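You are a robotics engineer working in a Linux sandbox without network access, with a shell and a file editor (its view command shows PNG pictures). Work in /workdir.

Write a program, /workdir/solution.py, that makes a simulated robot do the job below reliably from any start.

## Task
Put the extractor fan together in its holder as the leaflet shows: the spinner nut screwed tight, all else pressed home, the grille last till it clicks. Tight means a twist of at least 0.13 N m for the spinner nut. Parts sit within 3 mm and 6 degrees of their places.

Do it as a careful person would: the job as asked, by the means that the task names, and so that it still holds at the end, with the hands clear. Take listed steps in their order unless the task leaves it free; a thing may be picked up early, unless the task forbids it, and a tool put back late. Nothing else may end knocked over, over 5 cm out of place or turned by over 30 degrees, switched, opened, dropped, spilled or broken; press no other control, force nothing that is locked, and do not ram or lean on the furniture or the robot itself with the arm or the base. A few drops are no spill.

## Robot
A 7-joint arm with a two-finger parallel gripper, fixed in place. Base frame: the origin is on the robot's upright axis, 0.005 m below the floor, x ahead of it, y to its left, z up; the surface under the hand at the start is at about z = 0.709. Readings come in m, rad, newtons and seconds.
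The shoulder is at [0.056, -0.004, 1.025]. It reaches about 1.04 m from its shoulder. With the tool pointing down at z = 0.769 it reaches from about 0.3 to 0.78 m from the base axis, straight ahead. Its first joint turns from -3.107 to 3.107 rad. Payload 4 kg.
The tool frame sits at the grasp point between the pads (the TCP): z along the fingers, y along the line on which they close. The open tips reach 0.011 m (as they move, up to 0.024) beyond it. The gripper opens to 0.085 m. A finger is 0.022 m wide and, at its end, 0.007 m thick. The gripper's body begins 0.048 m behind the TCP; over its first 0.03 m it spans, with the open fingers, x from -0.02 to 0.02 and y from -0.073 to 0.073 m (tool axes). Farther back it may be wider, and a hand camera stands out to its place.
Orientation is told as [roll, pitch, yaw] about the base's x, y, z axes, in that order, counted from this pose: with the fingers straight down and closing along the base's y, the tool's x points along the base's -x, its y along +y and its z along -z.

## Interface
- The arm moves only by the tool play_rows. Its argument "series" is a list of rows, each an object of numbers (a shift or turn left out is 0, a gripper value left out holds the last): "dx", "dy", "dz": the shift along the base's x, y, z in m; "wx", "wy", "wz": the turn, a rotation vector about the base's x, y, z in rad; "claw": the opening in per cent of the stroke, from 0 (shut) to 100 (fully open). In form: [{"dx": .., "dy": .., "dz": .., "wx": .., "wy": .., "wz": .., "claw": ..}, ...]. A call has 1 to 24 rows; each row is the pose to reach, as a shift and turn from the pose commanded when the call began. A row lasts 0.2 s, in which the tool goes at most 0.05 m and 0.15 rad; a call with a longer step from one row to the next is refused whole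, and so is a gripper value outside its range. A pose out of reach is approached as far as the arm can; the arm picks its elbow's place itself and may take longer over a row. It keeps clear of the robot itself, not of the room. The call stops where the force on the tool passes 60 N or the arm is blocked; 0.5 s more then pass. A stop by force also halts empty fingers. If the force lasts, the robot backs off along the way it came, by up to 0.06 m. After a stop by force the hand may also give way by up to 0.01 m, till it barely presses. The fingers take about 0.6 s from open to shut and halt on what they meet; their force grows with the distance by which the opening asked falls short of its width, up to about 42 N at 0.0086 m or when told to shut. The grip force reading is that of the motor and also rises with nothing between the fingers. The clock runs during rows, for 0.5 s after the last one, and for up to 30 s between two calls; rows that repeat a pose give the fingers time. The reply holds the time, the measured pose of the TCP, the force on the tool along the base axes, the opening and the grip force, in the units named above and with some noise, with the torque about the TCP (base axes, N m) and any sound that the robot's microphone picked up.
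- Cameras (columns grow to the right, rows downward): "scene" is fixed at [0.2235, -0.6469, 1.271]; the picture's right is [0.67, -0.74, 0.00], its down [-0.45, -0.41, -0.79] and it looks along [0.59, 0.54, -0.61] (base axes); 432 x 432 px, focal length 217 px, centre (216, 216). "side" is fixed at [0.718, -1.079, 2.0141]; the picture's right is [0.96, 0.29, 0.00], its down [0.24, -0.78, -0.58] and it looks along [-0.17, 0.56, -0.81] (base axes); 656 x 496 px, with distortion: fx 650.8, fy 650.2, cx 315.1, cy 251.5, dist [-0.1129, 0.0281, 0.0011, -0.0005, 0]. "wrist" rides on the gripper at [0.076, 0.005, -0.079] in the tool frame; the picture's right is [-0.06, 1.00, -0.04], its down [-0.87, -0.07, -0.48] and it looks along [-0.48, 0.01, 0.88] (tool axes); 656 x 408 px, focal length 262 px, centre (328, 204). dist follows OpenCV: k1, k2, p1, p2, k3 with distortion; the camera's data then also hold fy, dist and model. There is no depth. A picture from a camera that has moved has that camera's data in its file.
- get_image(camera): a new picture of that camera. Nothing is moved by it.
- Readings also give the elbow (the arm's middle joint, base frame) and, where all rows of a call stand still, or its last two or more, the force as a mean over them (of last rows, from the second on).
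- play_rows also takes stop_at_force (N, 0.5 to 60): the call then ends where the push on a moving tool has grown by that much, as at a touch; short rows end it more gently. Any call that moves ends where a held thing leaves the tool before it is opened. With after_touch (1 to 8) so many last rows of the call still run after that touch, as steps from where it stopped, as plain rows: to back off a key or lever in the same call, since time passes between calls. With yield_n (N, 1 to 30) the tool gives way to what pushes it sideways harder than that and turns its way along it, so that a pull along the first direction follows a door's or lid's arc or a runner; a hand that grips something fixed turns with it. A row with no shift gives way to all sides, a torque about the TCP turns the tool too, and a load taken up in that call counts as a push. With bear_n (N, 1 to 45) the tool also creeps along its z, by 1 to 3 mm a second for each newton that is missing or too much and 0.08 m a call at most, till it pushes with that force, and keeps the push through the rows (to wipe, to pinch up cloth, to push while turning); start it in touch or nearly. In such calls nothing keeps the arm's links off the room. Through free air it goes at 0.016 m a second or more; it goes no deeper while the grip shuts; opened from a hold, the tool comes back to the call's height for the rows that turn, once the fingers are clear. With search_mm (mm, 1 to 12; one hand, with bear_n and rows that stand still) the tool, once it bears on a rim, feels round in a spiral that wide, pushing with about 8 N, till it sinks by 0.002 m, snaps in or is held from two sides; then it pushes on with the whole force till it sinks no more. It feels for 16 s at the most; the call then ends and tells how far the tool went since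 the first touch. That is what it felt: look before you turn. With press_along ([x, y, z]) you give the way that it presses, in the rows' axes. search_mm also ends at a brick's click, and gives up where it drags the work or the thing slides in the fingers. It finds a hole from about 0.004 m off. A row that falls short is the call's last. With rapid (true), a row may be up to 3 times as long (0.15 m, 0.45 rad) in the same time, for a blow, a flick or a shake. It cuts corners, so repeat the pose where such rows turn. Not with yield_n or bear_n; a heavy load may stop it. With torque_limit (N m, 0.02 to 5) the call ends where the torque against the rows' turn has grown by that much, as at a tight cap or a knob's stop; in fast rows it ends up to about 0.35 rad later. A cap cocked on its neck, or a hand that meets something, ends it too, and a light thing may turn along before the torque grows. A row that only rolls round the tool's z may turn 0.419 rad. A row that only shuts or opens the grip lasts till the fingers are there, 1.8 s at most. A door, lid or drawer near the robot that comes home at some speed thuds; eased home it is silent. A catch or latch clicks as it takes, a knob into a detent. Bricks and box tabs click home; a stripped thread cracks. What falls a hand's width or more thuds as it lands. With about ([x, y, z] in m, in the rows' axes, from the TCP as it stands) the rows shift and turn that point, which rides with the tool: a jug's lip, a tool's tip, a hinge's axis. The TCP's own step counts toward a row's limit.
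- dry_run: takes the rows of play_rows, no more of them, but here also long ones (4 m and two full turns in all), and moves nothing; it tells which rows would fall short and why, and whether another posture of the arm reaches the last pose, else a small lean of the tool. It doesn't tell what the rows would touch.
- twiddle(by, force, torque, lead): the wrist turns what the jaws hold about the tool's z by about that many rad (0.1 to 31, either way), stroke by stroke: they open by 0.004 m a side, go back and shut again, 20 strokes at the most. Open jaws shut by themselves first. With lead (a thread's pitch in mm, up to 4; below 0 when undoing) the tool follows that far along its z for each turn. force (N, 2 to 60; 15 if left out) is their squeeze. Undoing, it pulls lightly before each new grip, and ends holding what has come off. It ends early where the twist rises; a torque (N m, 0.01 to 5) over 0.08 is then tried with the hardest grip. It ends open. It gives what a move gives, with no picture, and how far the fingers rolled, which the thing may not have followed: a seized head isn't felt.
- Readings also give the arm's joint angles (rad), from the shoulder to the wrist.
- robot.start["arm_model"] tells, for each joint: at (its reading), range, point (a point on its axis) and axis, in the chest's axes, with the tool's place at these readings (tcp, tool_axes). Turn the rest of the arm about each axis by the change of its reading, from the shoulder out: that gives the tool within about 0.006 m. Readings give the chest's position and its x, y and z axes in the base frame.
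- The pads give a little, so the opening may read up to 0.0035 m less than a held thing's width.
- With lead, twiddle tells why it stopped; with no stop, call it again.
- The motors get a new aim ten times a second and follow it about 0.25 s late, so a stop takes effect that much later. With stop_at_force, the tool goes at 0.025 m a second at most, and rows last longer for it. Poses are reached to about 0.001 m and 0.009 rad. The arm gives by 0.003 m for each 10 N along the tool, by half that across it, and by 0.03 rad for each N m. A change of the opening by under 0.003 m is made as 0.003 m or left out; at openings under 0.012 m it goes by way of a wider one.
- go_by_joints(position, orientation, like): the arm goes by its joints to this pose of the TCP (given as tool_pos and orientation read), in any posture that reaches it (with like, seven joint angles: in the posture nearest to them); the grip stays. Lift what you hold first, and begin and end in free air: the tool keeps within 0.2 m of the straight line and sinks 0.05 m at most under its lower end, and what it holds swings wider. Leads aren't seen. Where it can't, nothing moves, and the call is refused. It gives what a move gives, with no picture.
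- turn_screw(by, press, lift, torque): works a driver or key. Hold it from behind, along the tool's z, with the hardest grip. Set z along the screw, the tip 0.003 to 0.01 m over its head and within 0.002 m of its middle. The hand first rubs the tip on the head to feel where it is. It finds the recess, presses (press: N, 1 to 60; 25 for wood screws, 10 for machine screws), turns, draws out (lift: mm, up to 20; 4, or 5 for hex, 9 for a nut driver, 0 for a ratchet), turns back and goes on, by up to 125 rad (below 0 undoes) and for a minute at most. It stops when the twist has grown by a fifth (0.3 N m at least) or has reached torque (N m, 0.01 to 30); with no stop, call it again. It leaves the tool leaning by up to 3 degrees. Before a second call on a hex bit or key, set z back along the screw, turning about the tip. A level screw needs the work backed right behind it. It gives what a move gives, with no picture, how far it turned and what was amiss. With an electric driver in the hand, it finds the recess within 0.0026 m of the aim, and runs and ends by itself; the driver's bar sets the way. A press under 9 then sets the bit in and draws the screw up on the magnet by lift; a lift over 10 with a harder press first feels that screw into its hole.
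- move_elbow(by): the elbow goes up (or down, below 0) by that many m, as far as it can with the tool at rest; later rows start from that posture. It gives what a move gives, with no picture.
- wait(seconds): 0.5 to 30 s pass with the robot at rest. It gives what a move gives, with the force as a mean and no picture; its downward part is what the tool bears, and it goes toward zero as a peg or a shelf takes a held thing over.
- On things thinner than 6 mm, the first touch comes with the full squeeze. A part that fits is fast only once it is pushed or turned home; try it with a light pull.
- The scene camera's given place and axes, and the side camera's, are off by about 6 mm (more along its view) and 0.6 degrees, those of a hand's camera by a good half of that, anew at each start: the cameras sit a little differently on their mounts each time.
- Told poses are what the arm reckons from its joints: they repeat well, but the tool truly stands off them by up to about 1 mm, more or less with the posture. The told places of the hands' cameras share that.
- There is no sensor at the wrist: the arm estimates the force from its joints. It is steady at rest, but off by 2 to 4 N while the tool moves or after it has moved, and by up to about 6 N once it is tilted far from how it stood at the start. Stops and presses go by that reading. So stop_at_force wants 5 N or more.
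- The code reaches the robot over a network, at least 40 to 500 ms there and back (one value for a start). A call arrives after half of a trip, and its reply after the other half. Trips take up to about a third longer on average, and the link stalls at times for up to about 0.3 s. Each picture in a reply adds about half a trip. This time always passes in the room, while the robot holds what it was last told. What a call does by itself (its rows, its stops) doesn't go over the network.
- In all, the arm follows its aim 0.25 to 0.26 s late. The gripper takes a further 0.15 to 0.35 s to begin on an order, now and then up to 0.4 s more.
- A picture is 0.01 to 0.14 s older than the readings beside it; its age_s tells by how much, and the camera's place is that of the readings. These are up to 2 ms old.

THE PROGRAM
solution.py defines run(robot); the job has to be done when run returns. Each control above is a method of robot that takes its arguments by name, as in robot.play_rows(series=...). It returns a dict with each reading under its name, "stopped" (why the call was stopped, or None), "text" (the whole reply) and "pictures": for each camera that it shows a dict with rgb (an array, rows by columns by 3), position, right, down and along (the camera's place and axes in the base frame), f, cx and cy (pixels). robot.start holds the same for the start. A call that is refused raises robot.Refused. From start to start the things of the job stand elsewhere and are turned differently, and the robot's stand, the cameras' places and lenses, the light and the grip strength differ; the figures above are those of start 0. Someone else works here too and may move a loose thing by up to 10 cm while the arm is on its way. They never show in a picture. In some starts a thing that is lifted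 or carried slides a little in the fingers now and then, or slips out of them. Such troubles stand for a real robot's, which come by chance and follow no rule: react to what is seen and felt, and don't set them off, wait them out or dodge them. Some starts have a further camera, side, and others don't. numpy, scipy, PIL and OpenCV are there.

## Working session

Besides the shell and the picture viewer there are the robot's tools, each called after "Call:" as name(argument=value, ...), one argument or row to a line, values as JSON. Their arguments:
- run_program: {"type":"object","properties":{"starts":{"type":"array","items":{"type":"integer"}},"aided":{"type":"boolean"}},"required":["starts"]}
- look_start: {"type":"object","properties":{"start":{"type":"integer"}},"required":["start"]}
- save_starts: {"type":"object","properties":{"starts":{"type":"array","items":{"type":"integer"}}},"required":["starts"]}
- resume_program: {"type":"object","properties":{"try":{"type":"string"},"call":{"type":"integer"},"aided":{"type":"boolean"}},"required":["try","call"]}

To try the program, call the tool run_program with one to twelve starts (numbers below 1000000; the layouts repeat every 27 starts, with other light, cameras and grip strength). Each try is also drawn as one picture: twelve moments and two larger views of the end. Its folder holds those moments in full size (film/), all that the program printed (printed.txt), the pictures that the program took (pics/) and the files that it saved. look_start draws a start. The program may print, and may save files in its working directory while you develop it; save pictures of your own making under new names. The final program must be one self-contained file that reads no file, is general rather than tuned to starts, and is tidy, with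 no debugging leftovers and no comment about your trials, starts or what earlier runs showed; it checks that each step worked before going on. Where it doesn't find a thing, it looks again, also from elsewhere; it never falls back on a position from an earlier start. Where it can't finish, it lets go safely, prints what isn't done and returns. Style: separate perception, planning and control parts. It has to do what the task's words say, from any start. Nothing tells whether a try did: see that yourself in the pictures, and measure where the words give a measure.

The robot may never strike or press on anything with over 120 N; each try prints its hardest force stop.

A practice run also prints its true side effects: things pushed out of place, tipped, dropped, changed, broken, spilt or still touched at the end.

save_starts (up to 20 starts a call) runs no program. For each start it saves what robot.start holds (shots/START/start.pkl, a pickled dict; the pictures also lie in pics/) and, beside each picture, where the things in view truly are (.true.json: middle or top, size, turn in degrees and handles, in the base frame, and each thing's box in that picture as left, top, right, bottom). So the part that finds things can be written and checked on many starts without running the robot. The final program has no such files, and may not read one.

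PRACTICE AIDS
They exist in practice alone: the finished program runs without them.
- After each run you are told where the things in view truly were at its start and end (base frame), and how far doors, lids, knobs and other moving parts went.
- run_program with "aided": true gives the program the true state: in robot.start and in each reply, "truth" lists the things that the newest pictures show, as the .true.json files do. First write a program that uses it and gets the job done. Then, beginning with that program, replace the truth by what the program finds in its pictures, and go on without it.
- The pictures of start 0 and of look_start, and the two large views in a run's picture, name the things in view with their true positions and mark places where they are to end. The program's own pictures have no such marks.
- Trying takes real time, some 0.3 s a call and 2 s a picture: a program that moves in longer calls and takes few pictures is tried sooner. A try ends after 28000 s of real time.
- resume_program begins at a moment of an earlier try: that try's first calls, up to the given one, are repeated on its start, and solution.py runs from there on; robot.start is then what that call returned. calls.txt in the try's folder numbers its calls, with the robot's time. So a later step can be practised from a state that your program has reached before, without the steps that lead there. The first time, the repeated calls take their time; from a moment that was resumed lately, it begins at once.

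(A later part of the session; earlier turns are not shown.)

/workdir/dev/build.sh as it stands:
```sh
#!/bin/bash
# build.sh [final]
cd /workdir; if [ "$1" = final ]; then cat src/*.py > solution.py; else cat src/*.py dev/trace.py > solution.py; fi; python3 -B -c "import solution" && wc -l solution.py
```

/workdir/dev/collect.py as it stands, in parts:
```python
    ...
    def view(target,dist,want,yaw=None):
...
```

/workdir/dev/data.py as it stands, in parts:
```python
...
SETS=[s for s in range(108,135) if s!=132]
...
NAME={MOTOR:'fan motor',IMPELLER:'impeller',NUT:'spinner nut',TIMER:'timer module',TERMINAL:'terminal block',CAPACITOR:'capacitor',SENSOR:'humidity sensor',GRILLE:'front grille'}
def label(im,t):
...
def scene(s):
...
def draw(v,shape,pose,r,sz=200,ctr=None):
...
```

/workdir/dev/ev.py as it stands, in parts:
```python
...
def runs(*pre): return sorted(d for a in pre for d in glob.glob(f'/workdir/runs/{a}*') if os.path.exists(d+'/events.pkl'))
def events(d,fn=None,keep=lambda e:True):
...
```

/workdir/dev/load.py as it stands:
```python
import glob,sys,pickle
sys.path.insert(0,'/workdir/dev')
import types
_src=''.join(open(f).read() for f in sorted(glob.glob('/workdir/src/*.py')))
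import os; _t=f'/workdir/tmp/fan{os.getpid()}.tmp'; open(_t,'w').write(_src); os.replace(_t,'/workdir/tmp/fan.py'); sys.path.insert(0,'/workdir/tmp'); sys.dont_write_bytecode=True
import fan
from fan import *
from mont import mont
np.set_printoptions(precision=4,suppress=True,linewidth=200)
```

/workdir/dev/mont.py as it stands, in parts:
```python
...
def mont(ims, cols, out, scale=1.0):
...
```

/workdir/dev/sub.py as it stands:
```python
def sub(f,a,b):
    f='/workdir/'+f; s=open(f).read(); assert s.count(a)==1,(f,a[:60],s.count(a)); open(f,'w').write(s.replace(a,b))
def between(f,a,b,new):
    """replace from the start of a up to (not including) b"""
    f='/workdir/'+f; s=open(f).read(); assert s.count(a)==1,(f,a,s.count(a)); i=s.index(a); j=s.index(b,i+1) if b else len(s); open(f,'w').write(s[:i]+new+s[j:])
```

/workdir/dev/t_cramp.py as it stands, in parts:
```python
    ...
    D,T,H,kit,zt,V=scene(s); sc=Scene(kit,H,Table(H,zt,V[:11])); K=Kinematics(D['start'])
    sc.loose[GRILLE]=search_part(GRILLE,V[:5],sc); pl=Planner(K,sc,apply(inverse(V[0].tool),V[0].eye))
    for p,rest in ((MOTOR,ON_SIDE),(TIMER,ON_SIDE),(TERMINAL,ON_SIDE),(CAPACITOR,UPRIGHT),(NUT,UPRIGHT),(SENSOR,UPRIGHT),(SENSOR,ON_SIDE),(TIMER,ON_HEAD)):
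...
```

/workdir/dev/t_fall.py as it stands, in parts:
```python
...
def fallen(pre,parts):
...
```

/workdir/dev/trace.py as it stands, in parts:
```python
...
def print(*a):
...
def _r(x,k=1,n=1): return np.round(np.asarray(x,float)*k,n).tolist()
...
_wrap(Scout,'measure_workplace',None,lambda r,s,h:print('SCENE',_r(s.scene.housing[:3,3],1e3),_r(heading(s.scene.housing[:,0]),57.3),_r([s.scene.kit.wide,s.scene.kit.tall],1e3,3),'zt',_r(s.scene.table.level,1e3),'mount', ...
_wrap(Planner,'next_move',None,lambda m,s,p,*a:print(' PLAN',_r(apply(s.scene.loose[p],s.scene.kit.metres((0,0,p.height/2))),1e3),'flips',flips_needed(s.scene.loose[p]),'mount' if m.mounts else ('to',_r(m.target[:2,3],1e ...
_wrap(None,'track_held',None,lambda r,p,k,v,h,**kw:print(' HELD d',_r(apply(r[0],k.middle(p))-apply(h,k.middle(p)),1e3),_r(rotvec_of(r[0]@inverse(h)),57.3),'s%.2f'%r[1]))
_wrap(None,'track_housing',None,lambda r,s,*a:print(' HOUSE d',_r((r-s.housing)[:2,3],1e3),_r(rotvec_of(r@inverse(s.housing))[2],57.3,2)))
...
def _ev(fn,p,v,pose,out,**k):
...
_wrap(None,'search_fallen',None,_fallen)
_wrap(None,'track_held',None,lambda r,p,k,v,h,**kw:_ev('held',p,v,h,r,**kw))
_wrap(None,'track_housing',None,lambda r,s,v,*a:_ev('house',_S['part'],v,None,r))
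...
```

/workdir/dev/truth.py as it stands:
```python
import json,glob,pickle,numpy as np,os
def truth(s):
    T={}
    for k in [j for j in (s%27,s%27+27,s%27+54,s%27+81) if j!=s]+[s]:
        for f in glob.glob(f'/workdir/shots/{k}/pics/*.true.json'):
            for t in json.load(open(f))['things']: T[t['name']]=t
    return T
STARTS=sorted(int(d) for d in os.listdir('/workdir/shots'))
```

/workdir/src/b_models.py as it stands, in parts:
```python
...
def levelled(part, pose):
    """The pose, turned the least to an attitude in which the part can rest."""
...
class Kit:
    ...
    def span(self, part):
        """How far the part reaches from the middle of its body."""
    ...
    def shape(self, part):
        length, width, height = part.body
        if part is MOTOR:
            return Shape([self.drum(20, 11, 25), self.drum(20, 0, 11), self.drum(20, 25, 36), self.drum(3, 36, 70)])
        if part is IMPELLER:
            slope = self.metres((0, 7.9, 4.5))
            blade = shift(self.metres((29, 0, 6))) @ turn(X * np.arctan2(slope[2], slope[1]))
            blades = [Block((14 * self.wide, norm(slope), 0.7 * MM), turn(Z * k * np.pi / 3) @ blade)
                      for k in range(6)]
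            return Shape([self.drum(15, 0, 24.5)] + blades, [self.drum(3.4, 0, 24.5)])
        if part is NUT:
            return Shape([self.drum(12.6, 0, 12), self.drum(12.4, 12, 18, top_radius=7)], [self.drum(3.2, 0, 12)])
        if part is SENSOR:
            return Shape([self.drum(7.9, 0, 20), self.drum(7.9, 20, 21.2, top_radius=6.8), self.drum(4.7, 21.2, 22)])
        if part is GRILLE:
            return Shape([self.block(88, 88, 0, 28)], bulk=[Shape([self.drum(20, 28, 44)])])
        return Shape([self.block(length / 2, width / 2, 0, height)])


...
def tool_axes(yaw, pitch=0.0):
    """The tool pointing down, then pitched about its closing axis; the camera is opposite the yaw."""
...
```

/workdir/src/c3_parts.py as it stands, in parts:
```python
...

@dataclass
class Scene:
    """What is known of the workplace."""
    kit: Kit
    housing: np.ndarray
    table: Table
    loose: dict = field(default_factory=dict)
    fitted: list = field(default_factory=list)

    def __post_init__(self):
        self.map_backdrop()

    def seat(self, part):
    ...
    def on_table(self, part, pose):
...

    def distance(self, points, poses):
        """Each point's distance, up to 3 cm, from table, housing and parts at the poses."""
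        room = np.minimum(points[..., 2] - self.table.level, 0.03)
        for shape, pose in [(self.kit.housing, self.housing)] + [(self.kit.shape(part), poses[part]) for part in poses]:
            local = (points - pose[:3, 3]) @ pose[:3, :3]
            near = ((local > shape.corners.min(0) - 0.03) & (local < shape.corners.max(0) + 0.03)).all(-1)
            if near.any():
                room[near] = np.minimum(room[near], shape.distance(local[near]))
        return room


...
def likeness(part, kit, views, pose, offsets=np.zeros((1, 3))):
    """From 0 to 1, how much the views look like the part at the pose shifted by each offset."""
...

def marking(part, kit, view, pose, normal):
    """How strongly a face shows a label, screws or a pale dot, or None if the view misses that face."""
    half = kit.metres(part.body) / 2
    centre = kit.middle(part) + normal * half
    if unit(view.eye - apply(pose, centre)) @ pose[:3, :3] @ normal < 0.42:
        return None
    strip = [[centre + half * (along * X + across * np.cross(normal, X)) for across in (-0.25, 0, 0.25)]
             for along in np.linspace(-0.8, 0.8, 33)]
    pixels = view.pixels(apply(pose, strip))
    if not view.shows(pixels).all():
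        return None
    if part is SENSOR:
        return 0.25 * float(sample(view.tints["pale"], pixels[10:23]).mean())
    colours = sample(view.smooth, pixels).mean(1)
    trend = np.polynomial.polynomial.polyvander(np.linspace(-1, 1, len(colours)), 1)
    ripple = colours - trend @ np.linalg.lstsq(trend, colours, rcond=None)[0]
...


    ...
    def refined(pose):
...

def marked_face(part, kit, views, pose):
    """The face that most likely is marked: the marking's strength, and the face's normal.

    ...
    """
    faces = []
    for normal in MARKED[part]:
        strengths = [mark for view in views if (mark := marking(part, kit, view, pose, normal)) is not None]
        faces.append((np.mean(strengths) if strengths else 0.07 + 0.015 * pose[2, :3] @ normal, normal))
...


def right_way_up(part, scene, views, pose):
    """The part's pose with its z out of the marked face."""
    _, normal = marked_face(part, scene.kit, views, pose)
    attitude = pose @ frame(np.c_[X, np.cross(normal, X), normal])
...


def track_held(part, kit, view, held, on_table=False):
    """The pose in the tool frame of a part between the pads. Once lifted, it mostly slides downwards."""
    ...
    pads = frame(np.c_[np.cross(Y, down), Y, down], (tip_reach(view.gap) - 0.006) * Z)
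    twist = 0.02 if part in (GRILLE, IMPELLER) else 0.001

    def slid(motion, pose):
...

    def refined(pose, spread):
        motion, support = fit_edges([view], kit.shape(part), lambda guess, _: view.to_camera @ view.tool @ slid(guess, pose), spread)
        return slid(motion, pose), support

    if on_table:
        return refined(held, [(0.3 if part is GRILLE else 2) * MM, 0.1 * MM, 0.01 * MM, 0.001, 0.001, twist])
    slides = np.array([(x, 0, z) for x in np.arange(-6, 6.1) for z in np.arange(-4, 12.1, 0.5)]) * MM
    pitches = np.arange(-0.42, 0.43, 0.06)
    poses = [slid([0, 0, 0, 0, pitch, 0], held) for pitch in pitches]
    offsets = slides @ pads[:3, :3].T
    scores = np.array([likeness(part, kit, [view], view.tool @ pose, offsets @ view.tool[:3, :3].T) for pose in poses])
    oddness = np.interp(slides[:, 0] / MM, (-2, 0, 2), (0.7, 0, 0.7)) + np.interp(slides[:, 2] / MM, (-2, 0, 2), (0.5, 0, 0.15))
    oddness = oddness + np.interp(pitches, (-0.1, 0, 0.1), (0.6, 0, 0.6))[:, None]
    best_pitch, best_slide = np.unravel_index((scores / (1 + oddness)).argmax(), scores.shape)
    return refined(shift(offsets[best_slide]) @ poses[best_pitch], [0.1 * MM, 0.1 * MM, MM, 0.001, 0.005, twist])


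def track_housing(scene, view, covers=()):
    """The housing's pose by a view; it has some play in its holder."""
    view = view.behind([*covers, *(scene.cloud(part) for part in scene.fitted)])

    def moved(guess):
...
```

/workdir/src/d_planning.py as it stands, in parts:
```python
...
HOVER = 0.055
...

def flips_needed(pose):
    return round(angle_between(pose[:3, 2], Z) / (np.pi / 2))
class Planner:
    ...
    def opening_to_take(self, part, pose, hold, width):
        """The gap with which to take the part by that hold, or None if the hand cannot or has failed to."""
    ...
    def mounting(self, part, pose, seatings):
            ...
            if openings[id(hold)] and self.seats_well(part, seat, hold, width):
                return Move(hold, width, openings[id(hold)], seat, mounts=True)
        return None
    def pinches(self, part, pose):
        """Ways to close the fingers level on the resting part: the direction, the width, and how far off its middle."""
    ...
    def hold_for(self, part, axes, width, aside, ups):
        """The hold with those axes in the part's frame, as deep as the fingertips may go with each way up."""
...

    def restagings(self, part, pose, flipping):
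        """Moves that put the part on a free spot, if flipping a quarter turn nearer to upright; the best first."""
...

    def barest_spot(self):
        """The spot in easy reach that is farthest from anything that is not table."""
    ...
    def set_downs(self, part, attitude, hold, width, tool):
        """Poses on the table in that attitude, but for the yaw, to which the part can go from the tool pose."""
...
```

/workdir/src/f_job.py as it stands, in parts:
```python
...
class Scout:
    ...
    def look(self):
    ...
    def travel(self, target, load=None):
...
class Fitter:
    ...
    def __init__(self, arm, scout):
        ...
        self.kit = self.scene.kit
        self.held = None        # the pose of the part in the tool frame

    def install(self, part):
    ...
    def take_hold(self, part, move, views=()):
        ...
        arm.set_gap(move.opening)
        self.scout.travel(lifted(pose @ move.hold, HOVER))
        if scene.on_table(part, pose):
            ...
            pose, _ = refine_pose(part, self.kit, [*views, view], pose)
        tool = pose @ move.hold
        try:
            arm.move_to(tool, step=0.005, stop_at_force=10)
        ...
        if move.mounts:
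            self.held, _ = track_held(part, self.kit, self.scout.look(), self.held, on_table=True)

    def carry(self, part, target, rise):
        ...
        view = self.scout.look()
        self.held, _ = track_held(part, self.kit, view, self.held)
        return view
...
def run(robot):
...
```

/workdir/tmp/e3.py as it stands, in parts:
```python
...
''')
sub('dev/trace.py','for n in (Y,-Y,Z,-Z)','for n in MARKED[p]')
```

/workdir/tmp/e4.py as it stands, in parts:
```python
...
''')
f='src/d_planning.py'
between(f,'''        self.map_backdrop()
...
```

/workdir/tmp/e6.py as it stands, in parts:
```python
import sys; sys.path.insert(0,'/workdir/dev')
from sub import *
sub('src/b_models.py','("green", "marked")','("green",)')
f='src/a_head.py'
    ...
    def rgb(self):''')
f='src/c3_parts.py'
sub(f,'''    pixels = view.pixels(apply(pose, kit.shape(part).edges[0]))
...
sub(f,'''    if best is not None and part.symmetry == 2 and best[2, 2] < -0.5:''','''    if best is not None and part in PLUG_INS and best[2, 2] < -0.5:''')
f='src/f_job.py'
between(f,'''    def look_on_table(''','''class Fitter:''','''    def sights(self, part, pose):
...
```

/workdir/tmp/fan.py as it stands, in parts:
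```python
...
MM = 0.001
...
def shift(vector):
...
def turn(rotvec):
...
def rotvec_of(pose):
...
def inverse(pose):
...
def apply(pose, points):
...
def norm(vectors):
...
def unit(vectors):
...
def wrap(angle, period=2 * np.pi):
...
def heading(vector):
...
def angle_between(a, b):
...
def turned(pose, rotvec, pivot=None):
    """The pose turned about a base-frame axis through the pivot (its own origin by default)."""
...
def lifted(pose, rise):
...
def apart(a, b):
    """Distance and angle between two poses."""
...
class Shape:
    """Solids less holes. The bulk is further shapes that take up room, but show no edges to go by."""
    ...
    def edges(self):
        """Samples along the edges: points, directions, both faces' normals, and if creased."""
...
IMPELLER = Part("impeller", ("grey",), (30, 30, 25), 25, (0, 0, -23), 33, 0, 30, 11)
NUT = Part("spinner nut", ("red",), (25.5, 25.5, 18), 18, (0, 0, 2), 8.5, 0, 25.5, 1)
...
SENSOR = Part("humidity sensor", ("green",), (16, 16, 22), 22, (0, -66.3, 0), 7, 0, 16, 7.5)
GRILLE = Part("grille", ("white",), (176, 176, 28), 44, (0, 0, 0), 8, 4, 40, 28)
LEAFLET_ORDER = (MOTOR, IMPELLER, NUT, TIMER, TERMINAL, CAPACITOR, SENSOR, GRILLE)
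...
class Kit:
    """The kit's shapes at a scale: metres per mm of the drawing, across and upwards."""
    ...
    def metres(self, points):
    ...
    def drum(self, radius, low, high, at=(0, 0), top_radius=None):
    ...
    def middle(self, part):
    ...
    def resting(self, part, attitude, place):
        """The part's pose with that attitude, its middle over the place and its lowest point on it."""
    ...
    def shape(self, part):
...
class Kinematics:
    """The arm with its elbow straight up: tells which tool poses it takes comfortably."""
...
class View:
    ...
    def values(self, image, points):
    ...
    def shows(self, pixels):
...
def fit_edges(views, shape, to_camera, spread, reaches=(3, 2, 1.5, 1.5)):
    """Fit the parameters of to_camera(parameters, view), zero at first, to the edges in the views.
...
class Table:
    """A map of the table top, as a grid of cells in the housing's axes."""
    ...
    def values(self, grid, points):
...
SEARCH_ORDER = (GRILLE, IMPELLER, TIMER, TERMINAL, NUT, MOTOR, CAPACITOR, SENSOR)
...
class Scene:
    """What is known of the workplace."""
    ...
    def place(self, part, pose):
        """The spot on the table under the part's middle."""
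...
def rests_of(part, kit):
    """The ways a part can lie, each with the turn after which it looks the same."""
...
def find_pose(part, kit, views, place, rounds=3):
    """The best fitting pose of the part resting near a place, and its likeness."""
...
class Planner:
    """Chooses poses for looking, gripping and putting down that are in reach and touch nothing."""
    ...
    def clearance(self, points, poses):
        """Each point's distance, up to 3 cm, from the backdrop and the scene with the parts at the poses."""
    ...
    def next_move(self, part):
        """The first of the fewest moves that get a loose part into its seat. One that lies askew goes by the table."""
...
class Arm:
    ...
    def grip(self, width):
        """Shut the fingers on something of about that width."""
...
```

```bash
cd /workdir && export OMP_NUM_THREADS=1 OPENBLAS_NUM_THREADS=1 && cat > /tmp/e.py <<'E'
import sys; sys.path.insert(0,'/workdir/dev')
from sub import *
f='src/c3_parts.py'
sub(f,'''    def distance(self, points, poses):''','''    def in_sight(self, points, eye, part):
        """Whether no other thing stands between points on that part and the eye."""
        rays = points[:, None] + unit(eye - points)[:, None] * np.arange(0.004, 0.15, 0.004)[:, None]
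        others = {other: pose for other, pose in self.poses().items() if other is not part}
        return self.distance(rays, others).min() > 1.5 * MM

    def distance(self, points, poses):''')
between(f,'def marking(','    if part is SENSOR:\n        return 0.25','''def marking(part, scene, view, pose, normal):
    """How strongly a face shows a label, screws or a pale dot, or None if the view misses that face."""
    half = scene.kit.metres(part.body) / 2
    centre = scene.kit.middle(part) + normal * half
    if unit(view.eye - apply(pose, centre)) @ pose[:3, :3] @ normal < 0.42:
        return None
    strip = apply(pose, [[centre + half * (along * X + across * np.cross(normal, X)) for across in (-0.25, 0, 0.25)]
                         for along in np.linspace(-0.8, 0.8, 33)])
    pixels = view.pixels(strip)
    if not (view.shows(pixels).all() and scene.in_sight(np.vstack(strip), view.eye, part)):
        return None
''')
sub(f,'def marked_face(part, kit, views, pose):','def marked_face(part, scene, views, pose):')
sub(f,'marking(part, kit, view, pose, normal)) is not None]','marking(part, scene, view, pose, normal)) is not None]')
sub(f,'marked_face(part, scene.kit, views, pose)','marked_face(part, scene, views, pose)')
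sub('src/f_job.py','marked_face(part, kit, views, pose)','marked_face(part, scene, views, pose)')
between(f,'    slides = np.array([(x, 0, z)','def track_housing','''    slides = np.array([(x, 0, z) for x in np.arange(-6, 6.1) for z in np.arange(-4, 12.1, 0.5)]) * MM
    twists = np.arange(-0.24, 0.25, 0.02 if part is GRILLE else 0.04) if spins else [0]
    turns = np.array(list(itertools.product([0], np.arange(-0.42, 0.43, 0.06), twists)))
    poses = [slid([0, 0, 0, *rotvec], held) for rotvec in turns]
    offsets = slides @ pads[:3, :3].T
    scores = np.array([likeness(part, kit, [view], view.tool @ pose, offsets @ view.tool[:3, :3].T) for pose in poses])
    odd_slides = np.minimum(0.35 * abs(slides[:, 0]) / MM, 0.7) + np.interp(slides[:, 2] / MM, (-2, 0, 2), (0.5, 0, 0.15))
    odd_turns = np.minimum(10 * abs(turns), 1) @ (0, 0.6, 0.15)
    best_turn, best_slide = np.unravel_index((scores / (1 + odd_slides + odd_turns[:, None])).argmax(), scores.shape)
    return refined(shift(offsets[best_slide]) @ poses[best_turn], [0.1 * MM, 0.1 * MM, MM, 0.001, 0.005, twist])


''')
sub(f,'''    twist = 0.02 if part in (GRILLE, IMPELLER) else 0.001
''','''    spins = part in (GRILLE, IMPELLER)      # held by a round hub
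    twist = 0.02 if spins else 0.001
''')
E
python3 /tmp/e.py; cd dev; cat > t_gr.py <<'E'
from ev import *
ims=[]
for d in runs(*sys.argv[1:]):
    for e in events(d,'held',lambda e:e['part']=='grille'):
        if getattr(e,'on_table',False): first=e.out[0]; continue
        if not e.t: continue
        t0=time.time(); h,sc=track_held(e.part,e.kit,e.view,first); P=e.tool@h
        err=e.tool[:3,:3].T@(centre(e.part,e.kit,P)-e.t['centre'])*1e3; ye=wrap(np.degrees(heading(P[:,0]))-e.t['yaw'],90)
        d_=np.degrees(rotvec_of(h@inverse(first)))
        print(e.run,e.n,np.round(err,1),'yawerr %.1f'%ye,'tilt %.1f/%d'%(57.3*angle_between(P[:3,2],Z),e.t['tilt']),'turn',d_.round(1),'sup %.2f'%sc,'%.0fs'%(time.time()-t0))
        if abs(d_).max()>1.5 or np.abs(err).max()>2: ims.append(label(draw(e.view,e.kit.shape(e.part),P,.13,400,e.view.eye+.1*e.view.camera[:3,2]),f'{e.run[4:]}.{e.n}')[70:330])
if ims: mont(ims[:9],3,'/workdir/tmp/m.png')
E
python3 t_gr.py 017 018 023
```

```text
017_108 336 [ 0.3  0.2 -0.9] yawerr 0.3 tilt 0.3/1 turn [-0.   0.1  0.3] sup 0.86 1s
017_109 318 [ 0.3  0.2 -1. ] yawerr -0.2 tilt 0.1/0 turn [ 0.  -0.1 -0.1] sup 0.89 1s
017_128 302 [-0.3  0.5 -0.1] yawerr -0.2 tilt 0.3/0 turn [-0.  -0.2  0. ] sup 1.00 2s
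018_110 367 [ 0.3  0.2 -0.2] yawerr 0.2 tilt 2.2/0 turn [ -0.2 -13.8   0.8] sup 0.62 1s
018_110 388 [-0.4 -0.4 -0.2] yawerr 0.2 tilt 0.2/0 turn [-0. -0. -0.] sup 1.00 1s
018_115 337 [-0.4  0.1 -0.7] yawerr -0.3 tilt 0.0/0 turn [ 0.  -0.  -0.2] sup 0.93 1s
018_117 331 [-0.1  0.3  0.2] yawerr -0.2 tilt 0.3/0 turn [ 0.  -0.2  0.1] sup 1.00 1s
018_117 341 [-0.1  0.5 -0.2] yawerr 0.0 tilt 0.1/0 turn [0.1 0.2 3.5] sup 0.98 1s
018_117 351 [0.7 0.5 2.2] yawerr 2.1 tilt 3.1/0 turn [-0.1 -0.1  1.7] sup 0.49 1s
018_118 303 [ 4.5 -0.8  3.5] yawerr -27.7 tilt 28.5/0 turn [  2.8  17.2 -13.8] sup 0.18 1s
018_118 324 [-0.6  1.6 -0.3] yawerr 0.0 tilt 0.2/0 turn [-0.  -0.4 -0.1] sup 0.96 1s
018_119 323 [-2.5  0.2 -1.3] yawerr -0.4 tilt 0.1/0 turn [-0.   0.2 -0.4] sup 0.57 1s
018_121 324 [ 1.3  0.2 -1.6] yawerr 0.1 tilt 0.3/0 turn [-0.   0.1  0.1] sup 0.91 1s
018_122 325 [ 2.  -0.3 -1.3] yawerr 0.9 tilt 0.5/0 turn [-0.  -0.4  0.5] sup 0.59 1s
023_135 380 [ 0.2 -0.8 -0.5] yawerr -0.4 tilt 0.5/1 turn [-0.  -0.2  0.9] sup 0.72 1s
023_136 367 [ 0.9  0.3 -0.7] yawerr -0.2 tilt 0.2/0 turn [ 0.  -0.1 -0.1] sup 1.00 1s
023_136 381 [ 0.8 -0.2 -1.5] yawerr -0.2 tilt 0.3/0 turn [-0.  -0.3 -3.2] sup 0.89 2s
023_136 394 [ 0.2 -0.3 -0.8] yawerr 0.1 tilt 0.1/0 turn [ 0.1 -0.6 -4.1] sup 0.86 1s
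023_136 409 [ 0.5 -0.9 -1.5] yawerr 0.5 tilt 0.3/0 turn [ 0.  -0.2 -4.8] sup 0.71 1s
023_136 440 [ 1.1 -0.  -1.5] yawerr 0.3 tilt 0.2/0 turn [-0.  -0.4  0.1] sup 0.96 2s
023_137 384 [ 1.9 -0.6 -3.6] yawerr -1.9 tilt 2.5/0 turn [  2.7 -13.6 -12.9] sup 0.55 2s
023_137 405 [-0.1  0.1 -2. ] yawerr 0.2 tilt 0.3/0 turn [ 0.  -0.3  0. ] sup 0.98 2s
023_138 355 [-0.7  0.1 -0.1] yawerr 0.2 tilt 0.4/0 turn [-0.  -0.3  0.1] sup 0.96 1s
023_139 383 [ 0.4 -0.7 -2. ] yawerr 0.3 tilt 0.2/0 turn [ 0.  0. -0.] sup 1.00 1s
023_140 344 [ 0.6  0.3 -1.5] yawerr 0.0 tilt 0.2/0 turn [-0.  -0.2 -0. ] sup 0.98 1s
023_142 473 [-0.2  0.1 -1.5] yawerr -0.5 tilt 0.1/0 turn [-0.  -0.2  5.4] sup 0.89 1s
023_142 486 [ 0.7 -0.1 -1. ] yawerr -0.3 tilt 0.2/0 turn [-0.1 -0.2  7.9] sup 0.95 1s
023_142 502 [ 0.7  0.2 -2.6] yawerr -0.4 tilt 1.3/0 turn [ -2.1 -10.5  10.9] sup 0.68 1s
023_142 539 [ 0.5  0.1 -1.6] yawerr -0.6 tilt 0.2/0 turn [-0.  -0.1  0.2] sup 0.85 1s
```

View /workdir/tmp/m.png

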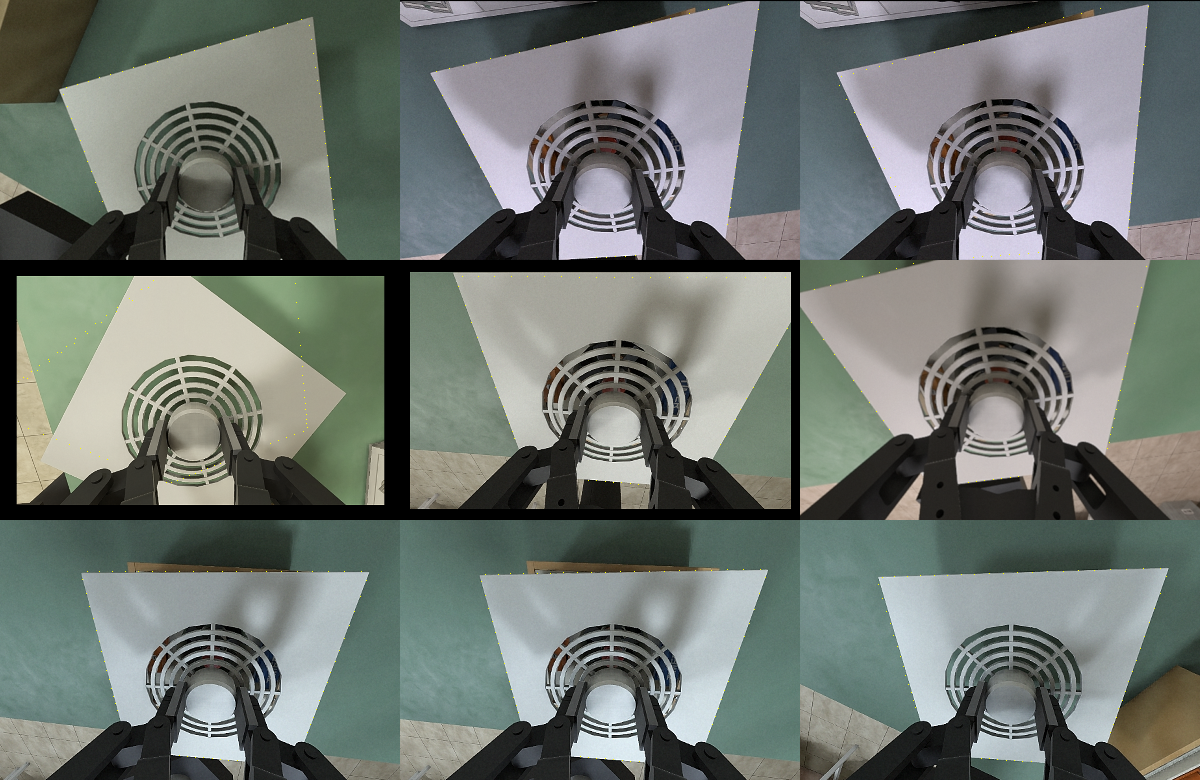

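```bash
cd /workdir/dev && export OMP_NUM_THREADS=1 OPENBLAS_NUM_THREADS=1 && cat > t_sup.py <<'E'
from ev import *
import collections
R=collections.defaultdict(list)
for d in runs(*sys.argv[1:]):
    prev=-99
    for e in events(d,'held'):
        if getattr(e,'on_table',False): prev=e.n; continue
        if not e.t: continue
        h,sc=track_held(e.part,e.kit,e.view,e.pose); P=e.tool@h
        err=e.tool[:3,:3].T@(centre(e.part,e.kit,P)-e.t['centre'])*1e3
        lk=likeness(e.part,e.kit,[e.view],P)[0]
        if e.n-prev<9: R[e.part.name].append((sc,lk,*err,*(h[:2,3]*1e3)))
        if np.abs(err).max()>2.5: print(e.run,e.n,e.part.name,err.round(1),'%.2f %.2f'%(sc,lk),e.n-prev<9)
for k,v in R.items(): v=np.array(v); print(k,len(v),'sup',np.percentile(v[:,0],[0,10,50]).round(2),'like',np.percentile(v[:,1],[0,10,50]).round(2),'err',v[:,2:5].mean(0).round(1),v[:,2:5].std(0).round(1), *([v[:,5].round(1)] if 'nut' in k else []))
E
python3 t_sup.py 022 023
```

```text
022_125 181 spinner nut [-4.8 -1.7  2.2] 0.42 0.40 True
022_125 221 spinner nut [-3.9  0.1 -0.1] 0.48 0.41 True
022_125 225 spinner nut [-4.6  1.   1.9] 0.49 0.46 True
022_125 245 spinner nut [-5.3  0.2  0.7] 0.45 0.37 True
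022_125 249 spinner nut [-4.7  1.2  2.2] 0.46 0.44 True
022_125 576 terminal block [ 1.2 -0.2 -2.9] 0.66 0.71 False
022_130 309 timer module [-4.1  0.8  4.3] 0.48 0.41 False
023_136 394 grille [ 3.3 -0.5 -0.7] 0.61 0.39 False
023_136 409 grille [ 4.2 -1.1 -1.4] 0.50 0.42 False
023_140 153 timer module [-2.5  0.5  1.7] 1.00 0.79 False
023_142 486 grille [ 5.6  0.6 -0.9] 0.60 0.36 False
023_142 502 grille [6.2 1.  0.4] 0.58 0.30 False
motor 17 sup [0.81 0.83 0.87] like [0.51 0.54 0.59] err [ 0.   0.  -0.2] [0.5 0.6 0.5]
impeller 17 sup [0.49 0.5  0.57] like [0.3  0.31 0.37] err [-0.4  0.  -0.2] [0.4 0.4 0.7]
spinner nut 22 sup [0.42 0.46 0.67] like [0.22 0.24 0.33] err [-1.5  0.   0.3] [1.9 0.8 1. ] [-1.1 -3.4 -5.3 -3.6 -4.6 -4.8 -4.8 -0.7 -0.5  0.5 -0.9 -0.8 -1.1 -0.7 -1.  -0.1 -0.7 -0.6  0.2 -0.7 -0.5 -0.9]
timer module 16 sup [0.54 0.65 0.79] like [0.5  0.55 0.62] err [-0.4  0.  -0. ] [0.4 0.3 0.7]
terminal block 16 sup [0.69 0.75 0.91] like [0.64 0.66 0.69] err [-0.4 -0.1 -0.1] [0.6 0.5 0.7]
capacitor 14 sup [0.26 0.41 0.7 ] like [0.17 0.25 0.29] err [-0.4 -0.   0.5] [0.7 0.4 0.9]
humidity sensor 15 sup [0.6  0.71 0.81] like [0.45 0.47 0.55] err [-0.5  0.2 -0.1] [0.6 0.4 0.5]
grille 14 sup [0.72 0.86 0.95] like [0.42 0.43 0.52] err [ 0.3  0.  -1.3] [0.5 0.5 0.6]
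```

```bash
cd /workdir/dev && export OMP_NUM_THREADS=1 OPENBLAS_NUM_THREADS=1 && cat > /tmp/t.py <<'E'
import sys; sys.path.insert(0,'/workdir/dev')
from ev import *
ims=[]
for d in runs('022_start125','023_start135','023_start137','023_start140'):
    for e in list(events(d,'held',lambda e:'nut' in e['part']))[:6 if '125' in d else 2]:
        P=e.tool@e.out[0]; err=e.tool[:3,:3].T@(centre(e.part,e.kit,P)-e.t['centre'])*1e3
        print(e.run,e.n,getattr(e,'on_table',0),(e.pose[:3,3]*1e3).round(1),(e.out[0][:3,3]*1e3).round(1),err.round(1),e.kit.wide,e.kit.tall)
        ims.append(label(draw(e.view,e.kit.shape(e.part),P,.022,250),f'{e.run[4:]}.{e.n}'))
mont(ims,6,'/workdir/tmp/m.png')
E
python3 /tmp/t.py; cd ..; N=30 python3 dev/rep.py 022_start125 | grep -i nut
```

```text
022_125 145 True [ 0.   0.  26.6] [-1.1 -0.  26.6] [-1.5 -0.6 -0.7] 0.0008893823908976027 0.0009279141005881437
022_125 148 0 [-1.1 -0.  26.6] [-1.1 -0.  25.9] [-1.1 -0.1 -1.1] 0.0008893823908976027 0.0009279141005881437
022_125 173 True [-0.2  0.  28. ] [ 0.7  0.  28. ] [ 0.6 -2.4  1.3] 0.0008893823908976027 0.0009279141005881437
022_125 177 0 [ 0.7  0.  28. ] [-5.3  0.  27.9] [-6.1 -2.3  1.4] 0.0008893823908976027 0.0009279141005881437
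022_125 181 0 [-5.3  0.  27.9] [-5.3  0.  28. ] [-4.8 -1.7  1.8] 0.0008893823908976027 0.0009279141005881437
022_125 201 0 [-4.8 -0.  16.2] [-5.5  0.  16.5] [1.1 1.  1.2] 0.0008893823908976027 0.0009279141005881437
023_135 124 True [ 0.2  0.  27.2] [-1.   0.  27.2] [-1.5  0.2  0.2] 0.0010179598894405758 0.0009493864808643559
023_135 128 0 [-1.   0.  27.2] [-1.   0.  27.1] [-1.6 -0.1  0.7] 0.0010179598894405758 0.0009493864808643559
023_137 114 True [ 0.1  0.  26.9] [-0.7 -0.  26.9] [-0.6  0.5 -0.2] 0.0011109008163763196 0.0011564417194014662
023_137 118 0 [-0.7 -0.  26.9] [-0.7 -0.  26.8] [-1.4  0.2  0.3] 0.0011109008163763196 0.0011564417194014662
023_140 119 True [ 0.5  0.  27.3] [-0.7 -0.  27.3] [-1.   0.3  0.2] 0.0010763088670538443 0.0011334356029402597
023_140 122 0 [-0.7 -0.  27.3] [-0.7  0.  27. ] [-1.4 -0.  -0.1] 0.0010763088670538443 0.0011334356029402597
    .163 FALLEN spinner nut ([160,57,-52],180,s0.42,table) (true,[161,56,-51],135)
    .177 spinner nut: it has slid too far in the fingers
    .221 spinner nut: it has slid too far in the fingers
    .245 spinner nut: it has slid too far in the fingers
```

View /workdir/tmp/m.png

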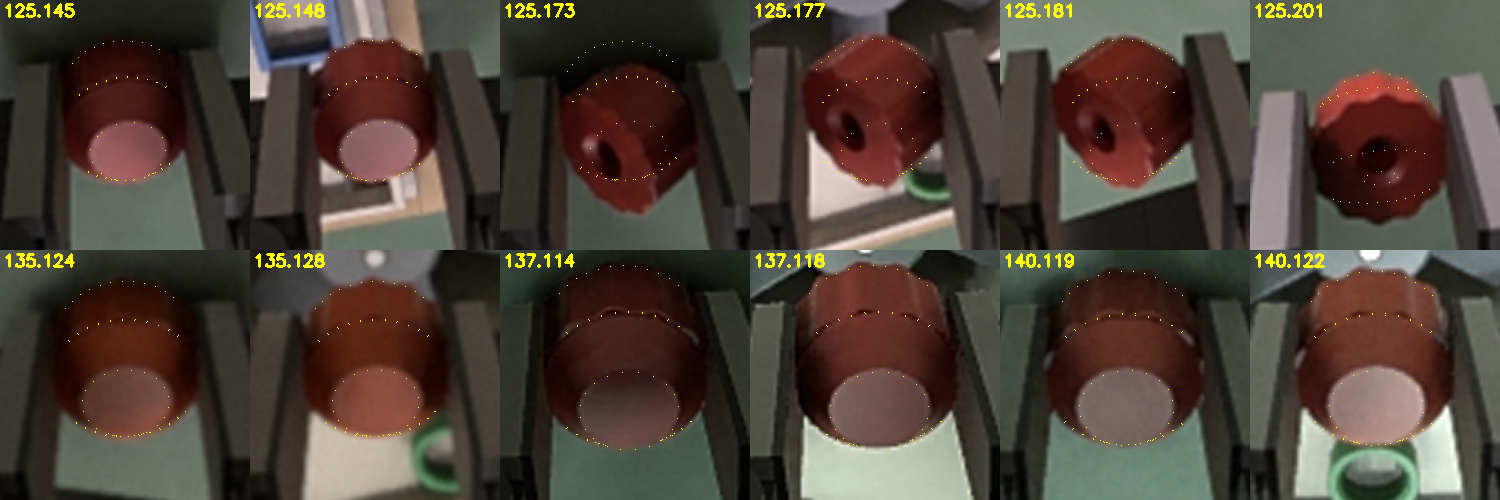

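```bash
cd /workdir/dev && export OMP_NUM_THREADS=1 OPENBLAS_NUM_THREADS=1 && cat > /tmp/t.py <<'E'
import sys; sys.path.insert(0,'/workdir/dev')
from ev import *
E=[]
for d in runs('018','023'):
    for e in list(events(d,'held',lambda e:'nut' in e['part'] and e.get('on_table')))[:1]:
        e.log=None; E.append(e)
print(E[0].t)
print(np.round([(e.t['foot_top_z'][1]-e.t['foot_top_z'][0])/e.kit.tall for e in E],1))
for R,h1,r1,r2,h2 in ((12.6,12,12.4,7,18),(12.6,12,12.4,7,18.6),(12.8,12.6,12.6,7.2,18.6),(12.8,13,12.6,7.2,19),(13,12,12.6,7.2,18)):
    out=[]
    for e in E:
        k=e.kit; sh=Shape([k.drum(R,0,h1),k.drum(r1,h1,h2,top_radius=r2)])
        kk=types.SimpleNamespace(shape=lambda p:sh)
        h,s=track_held(NUT,kk,e.view,e.pose,True); out.append((s,(h-e.pose)[0,3]*1e3,(e.tool[:3,:3].T@(centre(NUT,k,e.tool@h)-e.t['centre']))[0]*1e3,(e.tool[:3,:3].T@(centre(NUT,k,e.tool@e.pose)-e.t['centre']))[0]*1e3))
    print((R,h1,r1,r2,h2),np.mean(out,0).round(2),np.std(out,0).round(2))
E
python3 /tmp/t.py
```

```text
{'name': 'spinner nut', 'centre': [0.519, -0.058, 0.834], 'size': [0.029, 0.029, 0.021], 'yaw': -69.0, 'tilt': 0, 'foot_top_z': [0.824, 0.845]}
[18.2 18.  17.4 18.4 18.  18.3 18.  18.7 18.8 17.9 18.1 18.2 18.4 18.2 17.6 18.1 17.4]
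(12.6, 12, 12.4, 7, 18) [ 0.72 -0.65 -0.78 -0.12] [0.1  0.35 0.86 0.66]
(12.6, 12, 12.4, 7, 18.6) [ 0.67 -0.45 -0.58 -0.12] [0.1  0.39 0.91 0.66]
(12.8, 12.6, 12.6, 7.2, 18.6) [ 0.79 -0.13 -0.25 -0.12] [0.08 0.32 0.83 0.66]
(12.8, 13, 12.6, 7.2, 19) [ 0.76  0.22  0.09 -0.12] [0.08 0.33 0.85 0.66]
(13, 12, 12.6, 7.2, 18) [ 0.79 -0.61 -0.73 -0.12] [0.08 0.31 0.82 0.66]
```

```bash
cd /workdir/dev && export OMP_NUM_THREADS=1 OPENBLAS_NUM_THREADS=1 && sed -i 's/^for R,h1,r1,r2,h2 in .*/for R,h1,r1,r2,h2 in ((12.8,12.6,12.6,7.2,18),(12.8,13,12.6,7.2,18),(12.8,13,12.6,7.2,18.3),(12.8,13.5,12.6,7.2,18),(12.8,13,12.4,7,18)):/' /tmp/t.py && python3 /tmp/t.py | tail -5
```

```text
(12.8, 12.6, 12.6, 7.2, 18) [ 0.79 -0.29 -0.42 -0.12] [0.1  0.29 0.8  0.66]
(12.8, 13, 12.6, 7.2, 18) [ 0.74 -0.06 -0.18 -0.12] [0.1  0.26 0.78 0.66]
(12.8, 13, 12.6, 7.2, 18.3) [ 0.76  0.03 -0.1  -0.12] [0.09 0.3  0.81 0.66]
(12.8, 13.5, 12.6, 7.2, 18) [ 0.58  0.19  0.07 -0.12] [0.1  0.29 0.77 0.66]
(12.8, 13, 12.4, 7, 18) [ 0.71 -0.16 -0.28 -0.12] [0.11 0.25 0.76 0.66]
```

```bash
cd /workdir && export OMP_NUM_THREADS=1 OPENBLAS_NUM_THREADS=1 && (cd dev && sed -i 's/pl=Planner(K,sc/sc.map_backdrop(); pl=Planner(K,sc/' t_cramp.py && timeout 280 python3 t_cramp.py | tail -8) && cat > /tmp/e.py <<'E'
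import sys; sys.path.insert(0,'/workdir/dev')
from sub import *
sub('src/b_models.py','''            return Shape([self.drum(12.6, 0, 12), self.drum(12.4, 12, 18, top_radius=7)], [self.drum(3.2, 0, 12)])''',
'''            return Shape([self.drum(12.8, 0, 12.8), self.drum(12.6, 12.8, 18, top_radius=7.2)], [self.drum(3.2, 0, 12)])''')
f='src/d_planning.py'
between(f,'@dataclass\nclass Move','def flips_needed','''@dataclass
class Move:
    """Take a part and bring it to the target pose."""
    approach: np.ndarray    # the tool in the part's frame before the fingers shut ...
    hold: np.ndarray        # ... and once the pads have squared the part up
    width: float
    opening: float
    target: np.ndarray
    mounts: bool = False


''')
sub(f,'return Move(hold, width, openings[id(hold)], seat, mounts=True)','return Move(hold, hold, width, openings[id(hold)], seat, mounts=True)')
between(f,'    def restagings(self','    def barest_spot','''    def slants(self, part, pose, across, width):
        """Turns of the hand off a pinch that the pads will undo as they shut: for cramped places."""
        if part in (IMPELLER, GRILLE):
            return []
        height = np.ptp(apply(pose, self.scene.kit.shape(part).corners)[:, 2])
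        rolls = [roll for roll in (0.13, -0.13, 0.26, -0.26) if (width + 0.013) * abs(roll) < height - 6 * MM]
        skews = (0.25, -0.25, 0.5, -0.5) if width < 1.2 * self.scene.kit.span(part) else ()
        return [roll * np.cross(across, Z) for roll in rolls] + [skew * Z for skew in skews]

    def restagings(self, part, pose, flipping):
        """Moves that put the part on a free spot, if flipping a quarter turn nearer to upright; the best first."""
        grips, level = [], levelled(part, pose)
        to_part, middle = level[:3, :3].T, self.scene.kit.middle(part)
        backs = [0] if self.scene.on_table(part, pose) else (0, 3 * MM, 6 * MM)
        pitches = (0.48, 0.62, 0.95, 1.09) if flipping else (0, 0.2, 0.35, 0.5, 0.65, 0.8, 0.95, 1.1)
        for (across, width, aside), side in itertools.product(self.pinches(part, level), (1, -1)):
            attitude = turn(-side * flipping * across * np.pi / 2) @ level
            on_end = part.symmetry == 2 and abs(attitude[2, 0]) > 0.5
            if flipping and (flips_needed(attitude) >= flips_needed(level) or on_end):
                continue
            slants = [np.zeros(3)] + ([] if flipping else self.slants(part, level, across, width))
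            for pitch, slant, back in itertools.product(pitches, slants, backs):
                axes = turn(slant) @ tool_axes(heading(across) - np.pi / 2, side * pitch)
                approach = self.hold_for(part, to_part @ axes[:3, :3], width, aside, (level[2, :3], attitude[2, :3]))
                approach = approach @ shift(-back * Z)
                hold = turned(approach, -to_part @ slant, middle + aside)
                cost = pitch + 8 * norm(slant) + 4 * width + 30 * norm(aside) + 100 * back
                grips.append((cost, approach, hold, width, attitude))
        for _, approach, hold, width, attitude in sorted(grips, key=lambda grip: grip[0]):
            if opening := self.opening_to_take(part, pose, approach, width):
                for target in itertools.islice(self.set_downs(part, attitude, hold, width, pose @ approach), 20):
                    yield Move(approach, hold, width, opening, target)

''')
f='src/f_job.py'
sub(f,'self.scout.travel(lifted(pose @ move.hold, HOVER))','self.scout.travel(lifted(pose @ move.approach, HOVER))')
sub(f,'tool = pose @ move.hold\n','tool = pose @ move.approach\n')
sub(f,'''        self.held = None        # the pose of the part in the tool frame
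''','''        self.gripped = None     # the part's pose in the tool frame when it was taken ...
        self.held = None        # ... and when it was last seen, or None if the hand is empty
''')
sub(f,'''            self.held, _ = track_held(part, self.kit, self.scout.look(), self.held, on_table=True)
''','''            self.held = track_held(part, self.kit, self.scout.look(), self.held, on_table=True)
        self.gripped = self.held
''')
sub(f,'self.held, _ = track_held(part, self.kit, view, self.held)','self.held = track_held(part, self.kit, view, self.gripped)')
f='src/c3_parts.py'
sub(f,'''        motion, support = fit_edges([view], kit.shape(part), lambda guess, _: view.to_camera @ view.tool @ slid(guess, pose), spread)
        return slid(motion, pose), support
''','''        to_camera = view.to_camera @ view.tool
        motion, _ = fit_edges([view], kit.shape(part), lambda guess, _: to_camera @ slid(guess, pose), spread)
        return slid(motion, pose)
''')
f='dev/trace.py'
sub(f,"_r(apply(r[0],k.middle(p))-apply(h,k.middle(p)),1e3),_r(rotvec_of(r[0]@inverse(h)),57.3),'s%.2f'%r[1])","_r(apply(r,k.middle(p))-apply(h,k.middle(p)),1e3),_r(rotvec_of(r@inverse(h)),57.3),'l%.2f'%likeness(p,k,[v],v.tool@r)[0])")
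sub(f,"_ev('held',p,v,h,r,**kw)","_ev('held',p,v,h,(r,1),**kw)")
sub(f,"(s.scene.loose[p]@m.hold)","(s.scene.loose[p]@m.approach)")
E
python3 /tmp/e.py; cd dev; timeout 280 python3 t_cramp.py | tail -28
```

```text
('motor', 1) 1.0 0.4
('timer module', 1) 1.0 0.6
('terminal block', 1) 1.0 0.8
('capacitor', 0) 0.98 3.0
('spinner nut', 0) 1.0 0.3
('humidity sensor', 0) 0.9333333333333333 6.2
('humidity sensor', 1) 1.0 0.3
('timer module', 2) 1.0 0.6
120 capacitor gap 5 [-128.  -40.] -109 r 0.59
('motor', 1) 1.0 0.4
('timer module', 1) 1.0 0.4
('terminal block', 1) 1.0 1.0
('capacitor', 0) 0.98 4.9
('spinner nut', 0) 1.0 0.3
('humidity sensor', 0) 1.0 2.2
('humidity sensor', 1) 1.0 0.3
('timer module', 2) 1.0 0.6
```

```bash
cd /workdir/dev && export OMP_NUM_THREADS=1 OPENBLAS_NUM_THREADS=1 && cat > /tmp/t.py <<'E'
import sys; sys.path.insert(0,'/workdir/dev')
from t_fall import *
for e in fallen(['023_start141'],'tim'):
    if e.n>245: break
    st,_=pickle.load(open('/workdir/runs/023_start141/log.pkl','rb')); K=Kinematics(st)
    pl=Planner(K,e.scene,apply(inverse(e.V[0].tool),e.V[0].eye)); e.scene.loose[e.part]=e.out
    try: m=pl.next_move(e.part); print(e.n,m.width,m.opening,np.degrees(angle_between((e.out@m.approach)[:3,2],-Z)),apart(m.approach,m.hold))
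    except Setback as x: print(e.n,x)
E
python3 /tmp/t.py; cat > mk_scenes.py <<'E'
from data import *
out={}
for s in SETS:
    D,T,H,kit,zt,V=scene(s); sc=Scene(kit,H,Table(H,zt,V[:11]))
    for p in SEARCH_ORDER:
        c=np.array(T[NAME[p]]['centre']); sc.loose[p]=find_pose(p,kit,[v for v in V if v.tag==NAME[p]],np.array([*c[:2],zt]))[0]
    t=sc.table
    out[s]=dict(start={k:D['start'][k] for k in('arm_model','chest position')},kit=(kit.wide,kit.tall),H=H,table=dict(level=t.level,frame=t.frame,bare=t.bare,empty=t.empty,top=t.top),loose={p.name:x for p,x in sc.loose.items()},eye=apply(inverse(V[0].tool),V[0].eye))
pickle.dump(out,open('/workdir/tmp/scenes.pkl','wb'))
E
timeout 500 python3 mk_scenes.py
cat > t_drop.py <<'E'
from data import *
PARTS={p.name:p for p in LEAFLET_ORDER}
def planner(d):
    t=Table.__new__(Table); t.__dict__.update(d['table'])
    xs,ys=np.meshgrid(*(np.arange(end,-end,t.CELL) for end in t.CORNER)); t.cells=apply(t.frame,np.dstack([xs,ys,0*xs]))
    sc=Scene(Kit(*d['kit']),d['H'],t,{PARTS[k]:v for k,v in d['loose'].items()})
    return Planner(Kinematics(d['start']),sc,d['eye'])
if __name__=='__main__':
    rng=np.random.default_rng(int(sys.argv[1])); res={}
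    for s,d in pickle.load(open('/workdir/tmp/scenes.pkl','rb')).items():
        pl=planner(d); sc=pl.scene; kit=sc.kit
        for p in LEAFLET_ORDER:
            start=sc.loose.pop(p); n=0
            for _ in range(40):
                a=rng.uniform(0,6.3); pos=sc.place(p,start)+rng.uniform(0,.1)*turn(Z*a)[:3,0]
                rests=rests_of(p,kit); rest=start if rng.random()<.5 else rests[rng.integers(len(rests))][0]
                pose=kit.resting(p,turn(Z*rng.uniform(0,6.3))@rest,pos); pts=apply(pose,kit.shape(p).edges[0]); pts[:,2]=np.maximum(pts[:,2],sc.table.level+.008)
                if pl.clearance(pts,sc.poses()).min()<.004 or sc.table.values(sc.table.top,pts).min()<1: continue
                sc.loose[p]=pose; t0=time.time()
                try: pl.next_move(p); ok=1
                except Setback: ok=0; print(s,p.name,'flips',flips_needed(pose),np.round(apply(inverse(sc.housing),pos)[:2]/MM),round(np.degrees(heading((inverse(sc.housing)@pose)[:,0]))),'r %.2f'%norm(pos[:2]-pl.kinematics.shoulder[:2]),'was %.2f'%norm(start[:2,3]-pl.kinematics.shoulder[:2]),flush=True)
                del sc.loose[p]; res.setdefault(p.name,[]).append((ok,time.time()-t0)); n+=1
                if n==4: break
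            sc.fitted.append(p)
    for k,v in res.items(): v=np.array(v); print(k,len(v),v[:,0].mean().round(2),v[:,1].max().round(1))
E
```

```text
208 there is no way to take it
237 there is no way to take it
```

```bash
cd /workdir/dev && export OMP_NUM_THREADS=1 OPENBLAS_NUM_THREADS=1 && (timeout 550 python3 t_drop.py 1 > ../tmp/o1.txt &); timeout 550 python3 t_drop.py 0; sleep 20; cat ../tmp/o1.txt
```

```text
114 timer module flips 0 [100. 105.] -77 r 0.81 was 0.80
motor 104 1.0 0.4
impeller 104 1.0 1.7
spinner nut 104 1.0 0.7
timer module 104 0.99 3.4
terminal block 104 1.0 0.6
capacitor 104 1.0 0.5
humidity sensor 104 1.0 0.5
grille 104 1.0 0.1
114 timer module flips 1 [ 87. 106.] 167 r 0.81 was 0.80
motor 104 1.0 0.4
impeller 104 1.0 1.6
spinner nut 104 1.0 1.2
timer module 104 0.99 1.0
terminal block 104 1.0 0.5
capacitor 104 1.0 0.4
humidity sensor 104 1.0 0.8
grille 104 1.0 0.1
```

```bash
cd /workdir && dev/build.sh
```

```text
2033 solution.py
```

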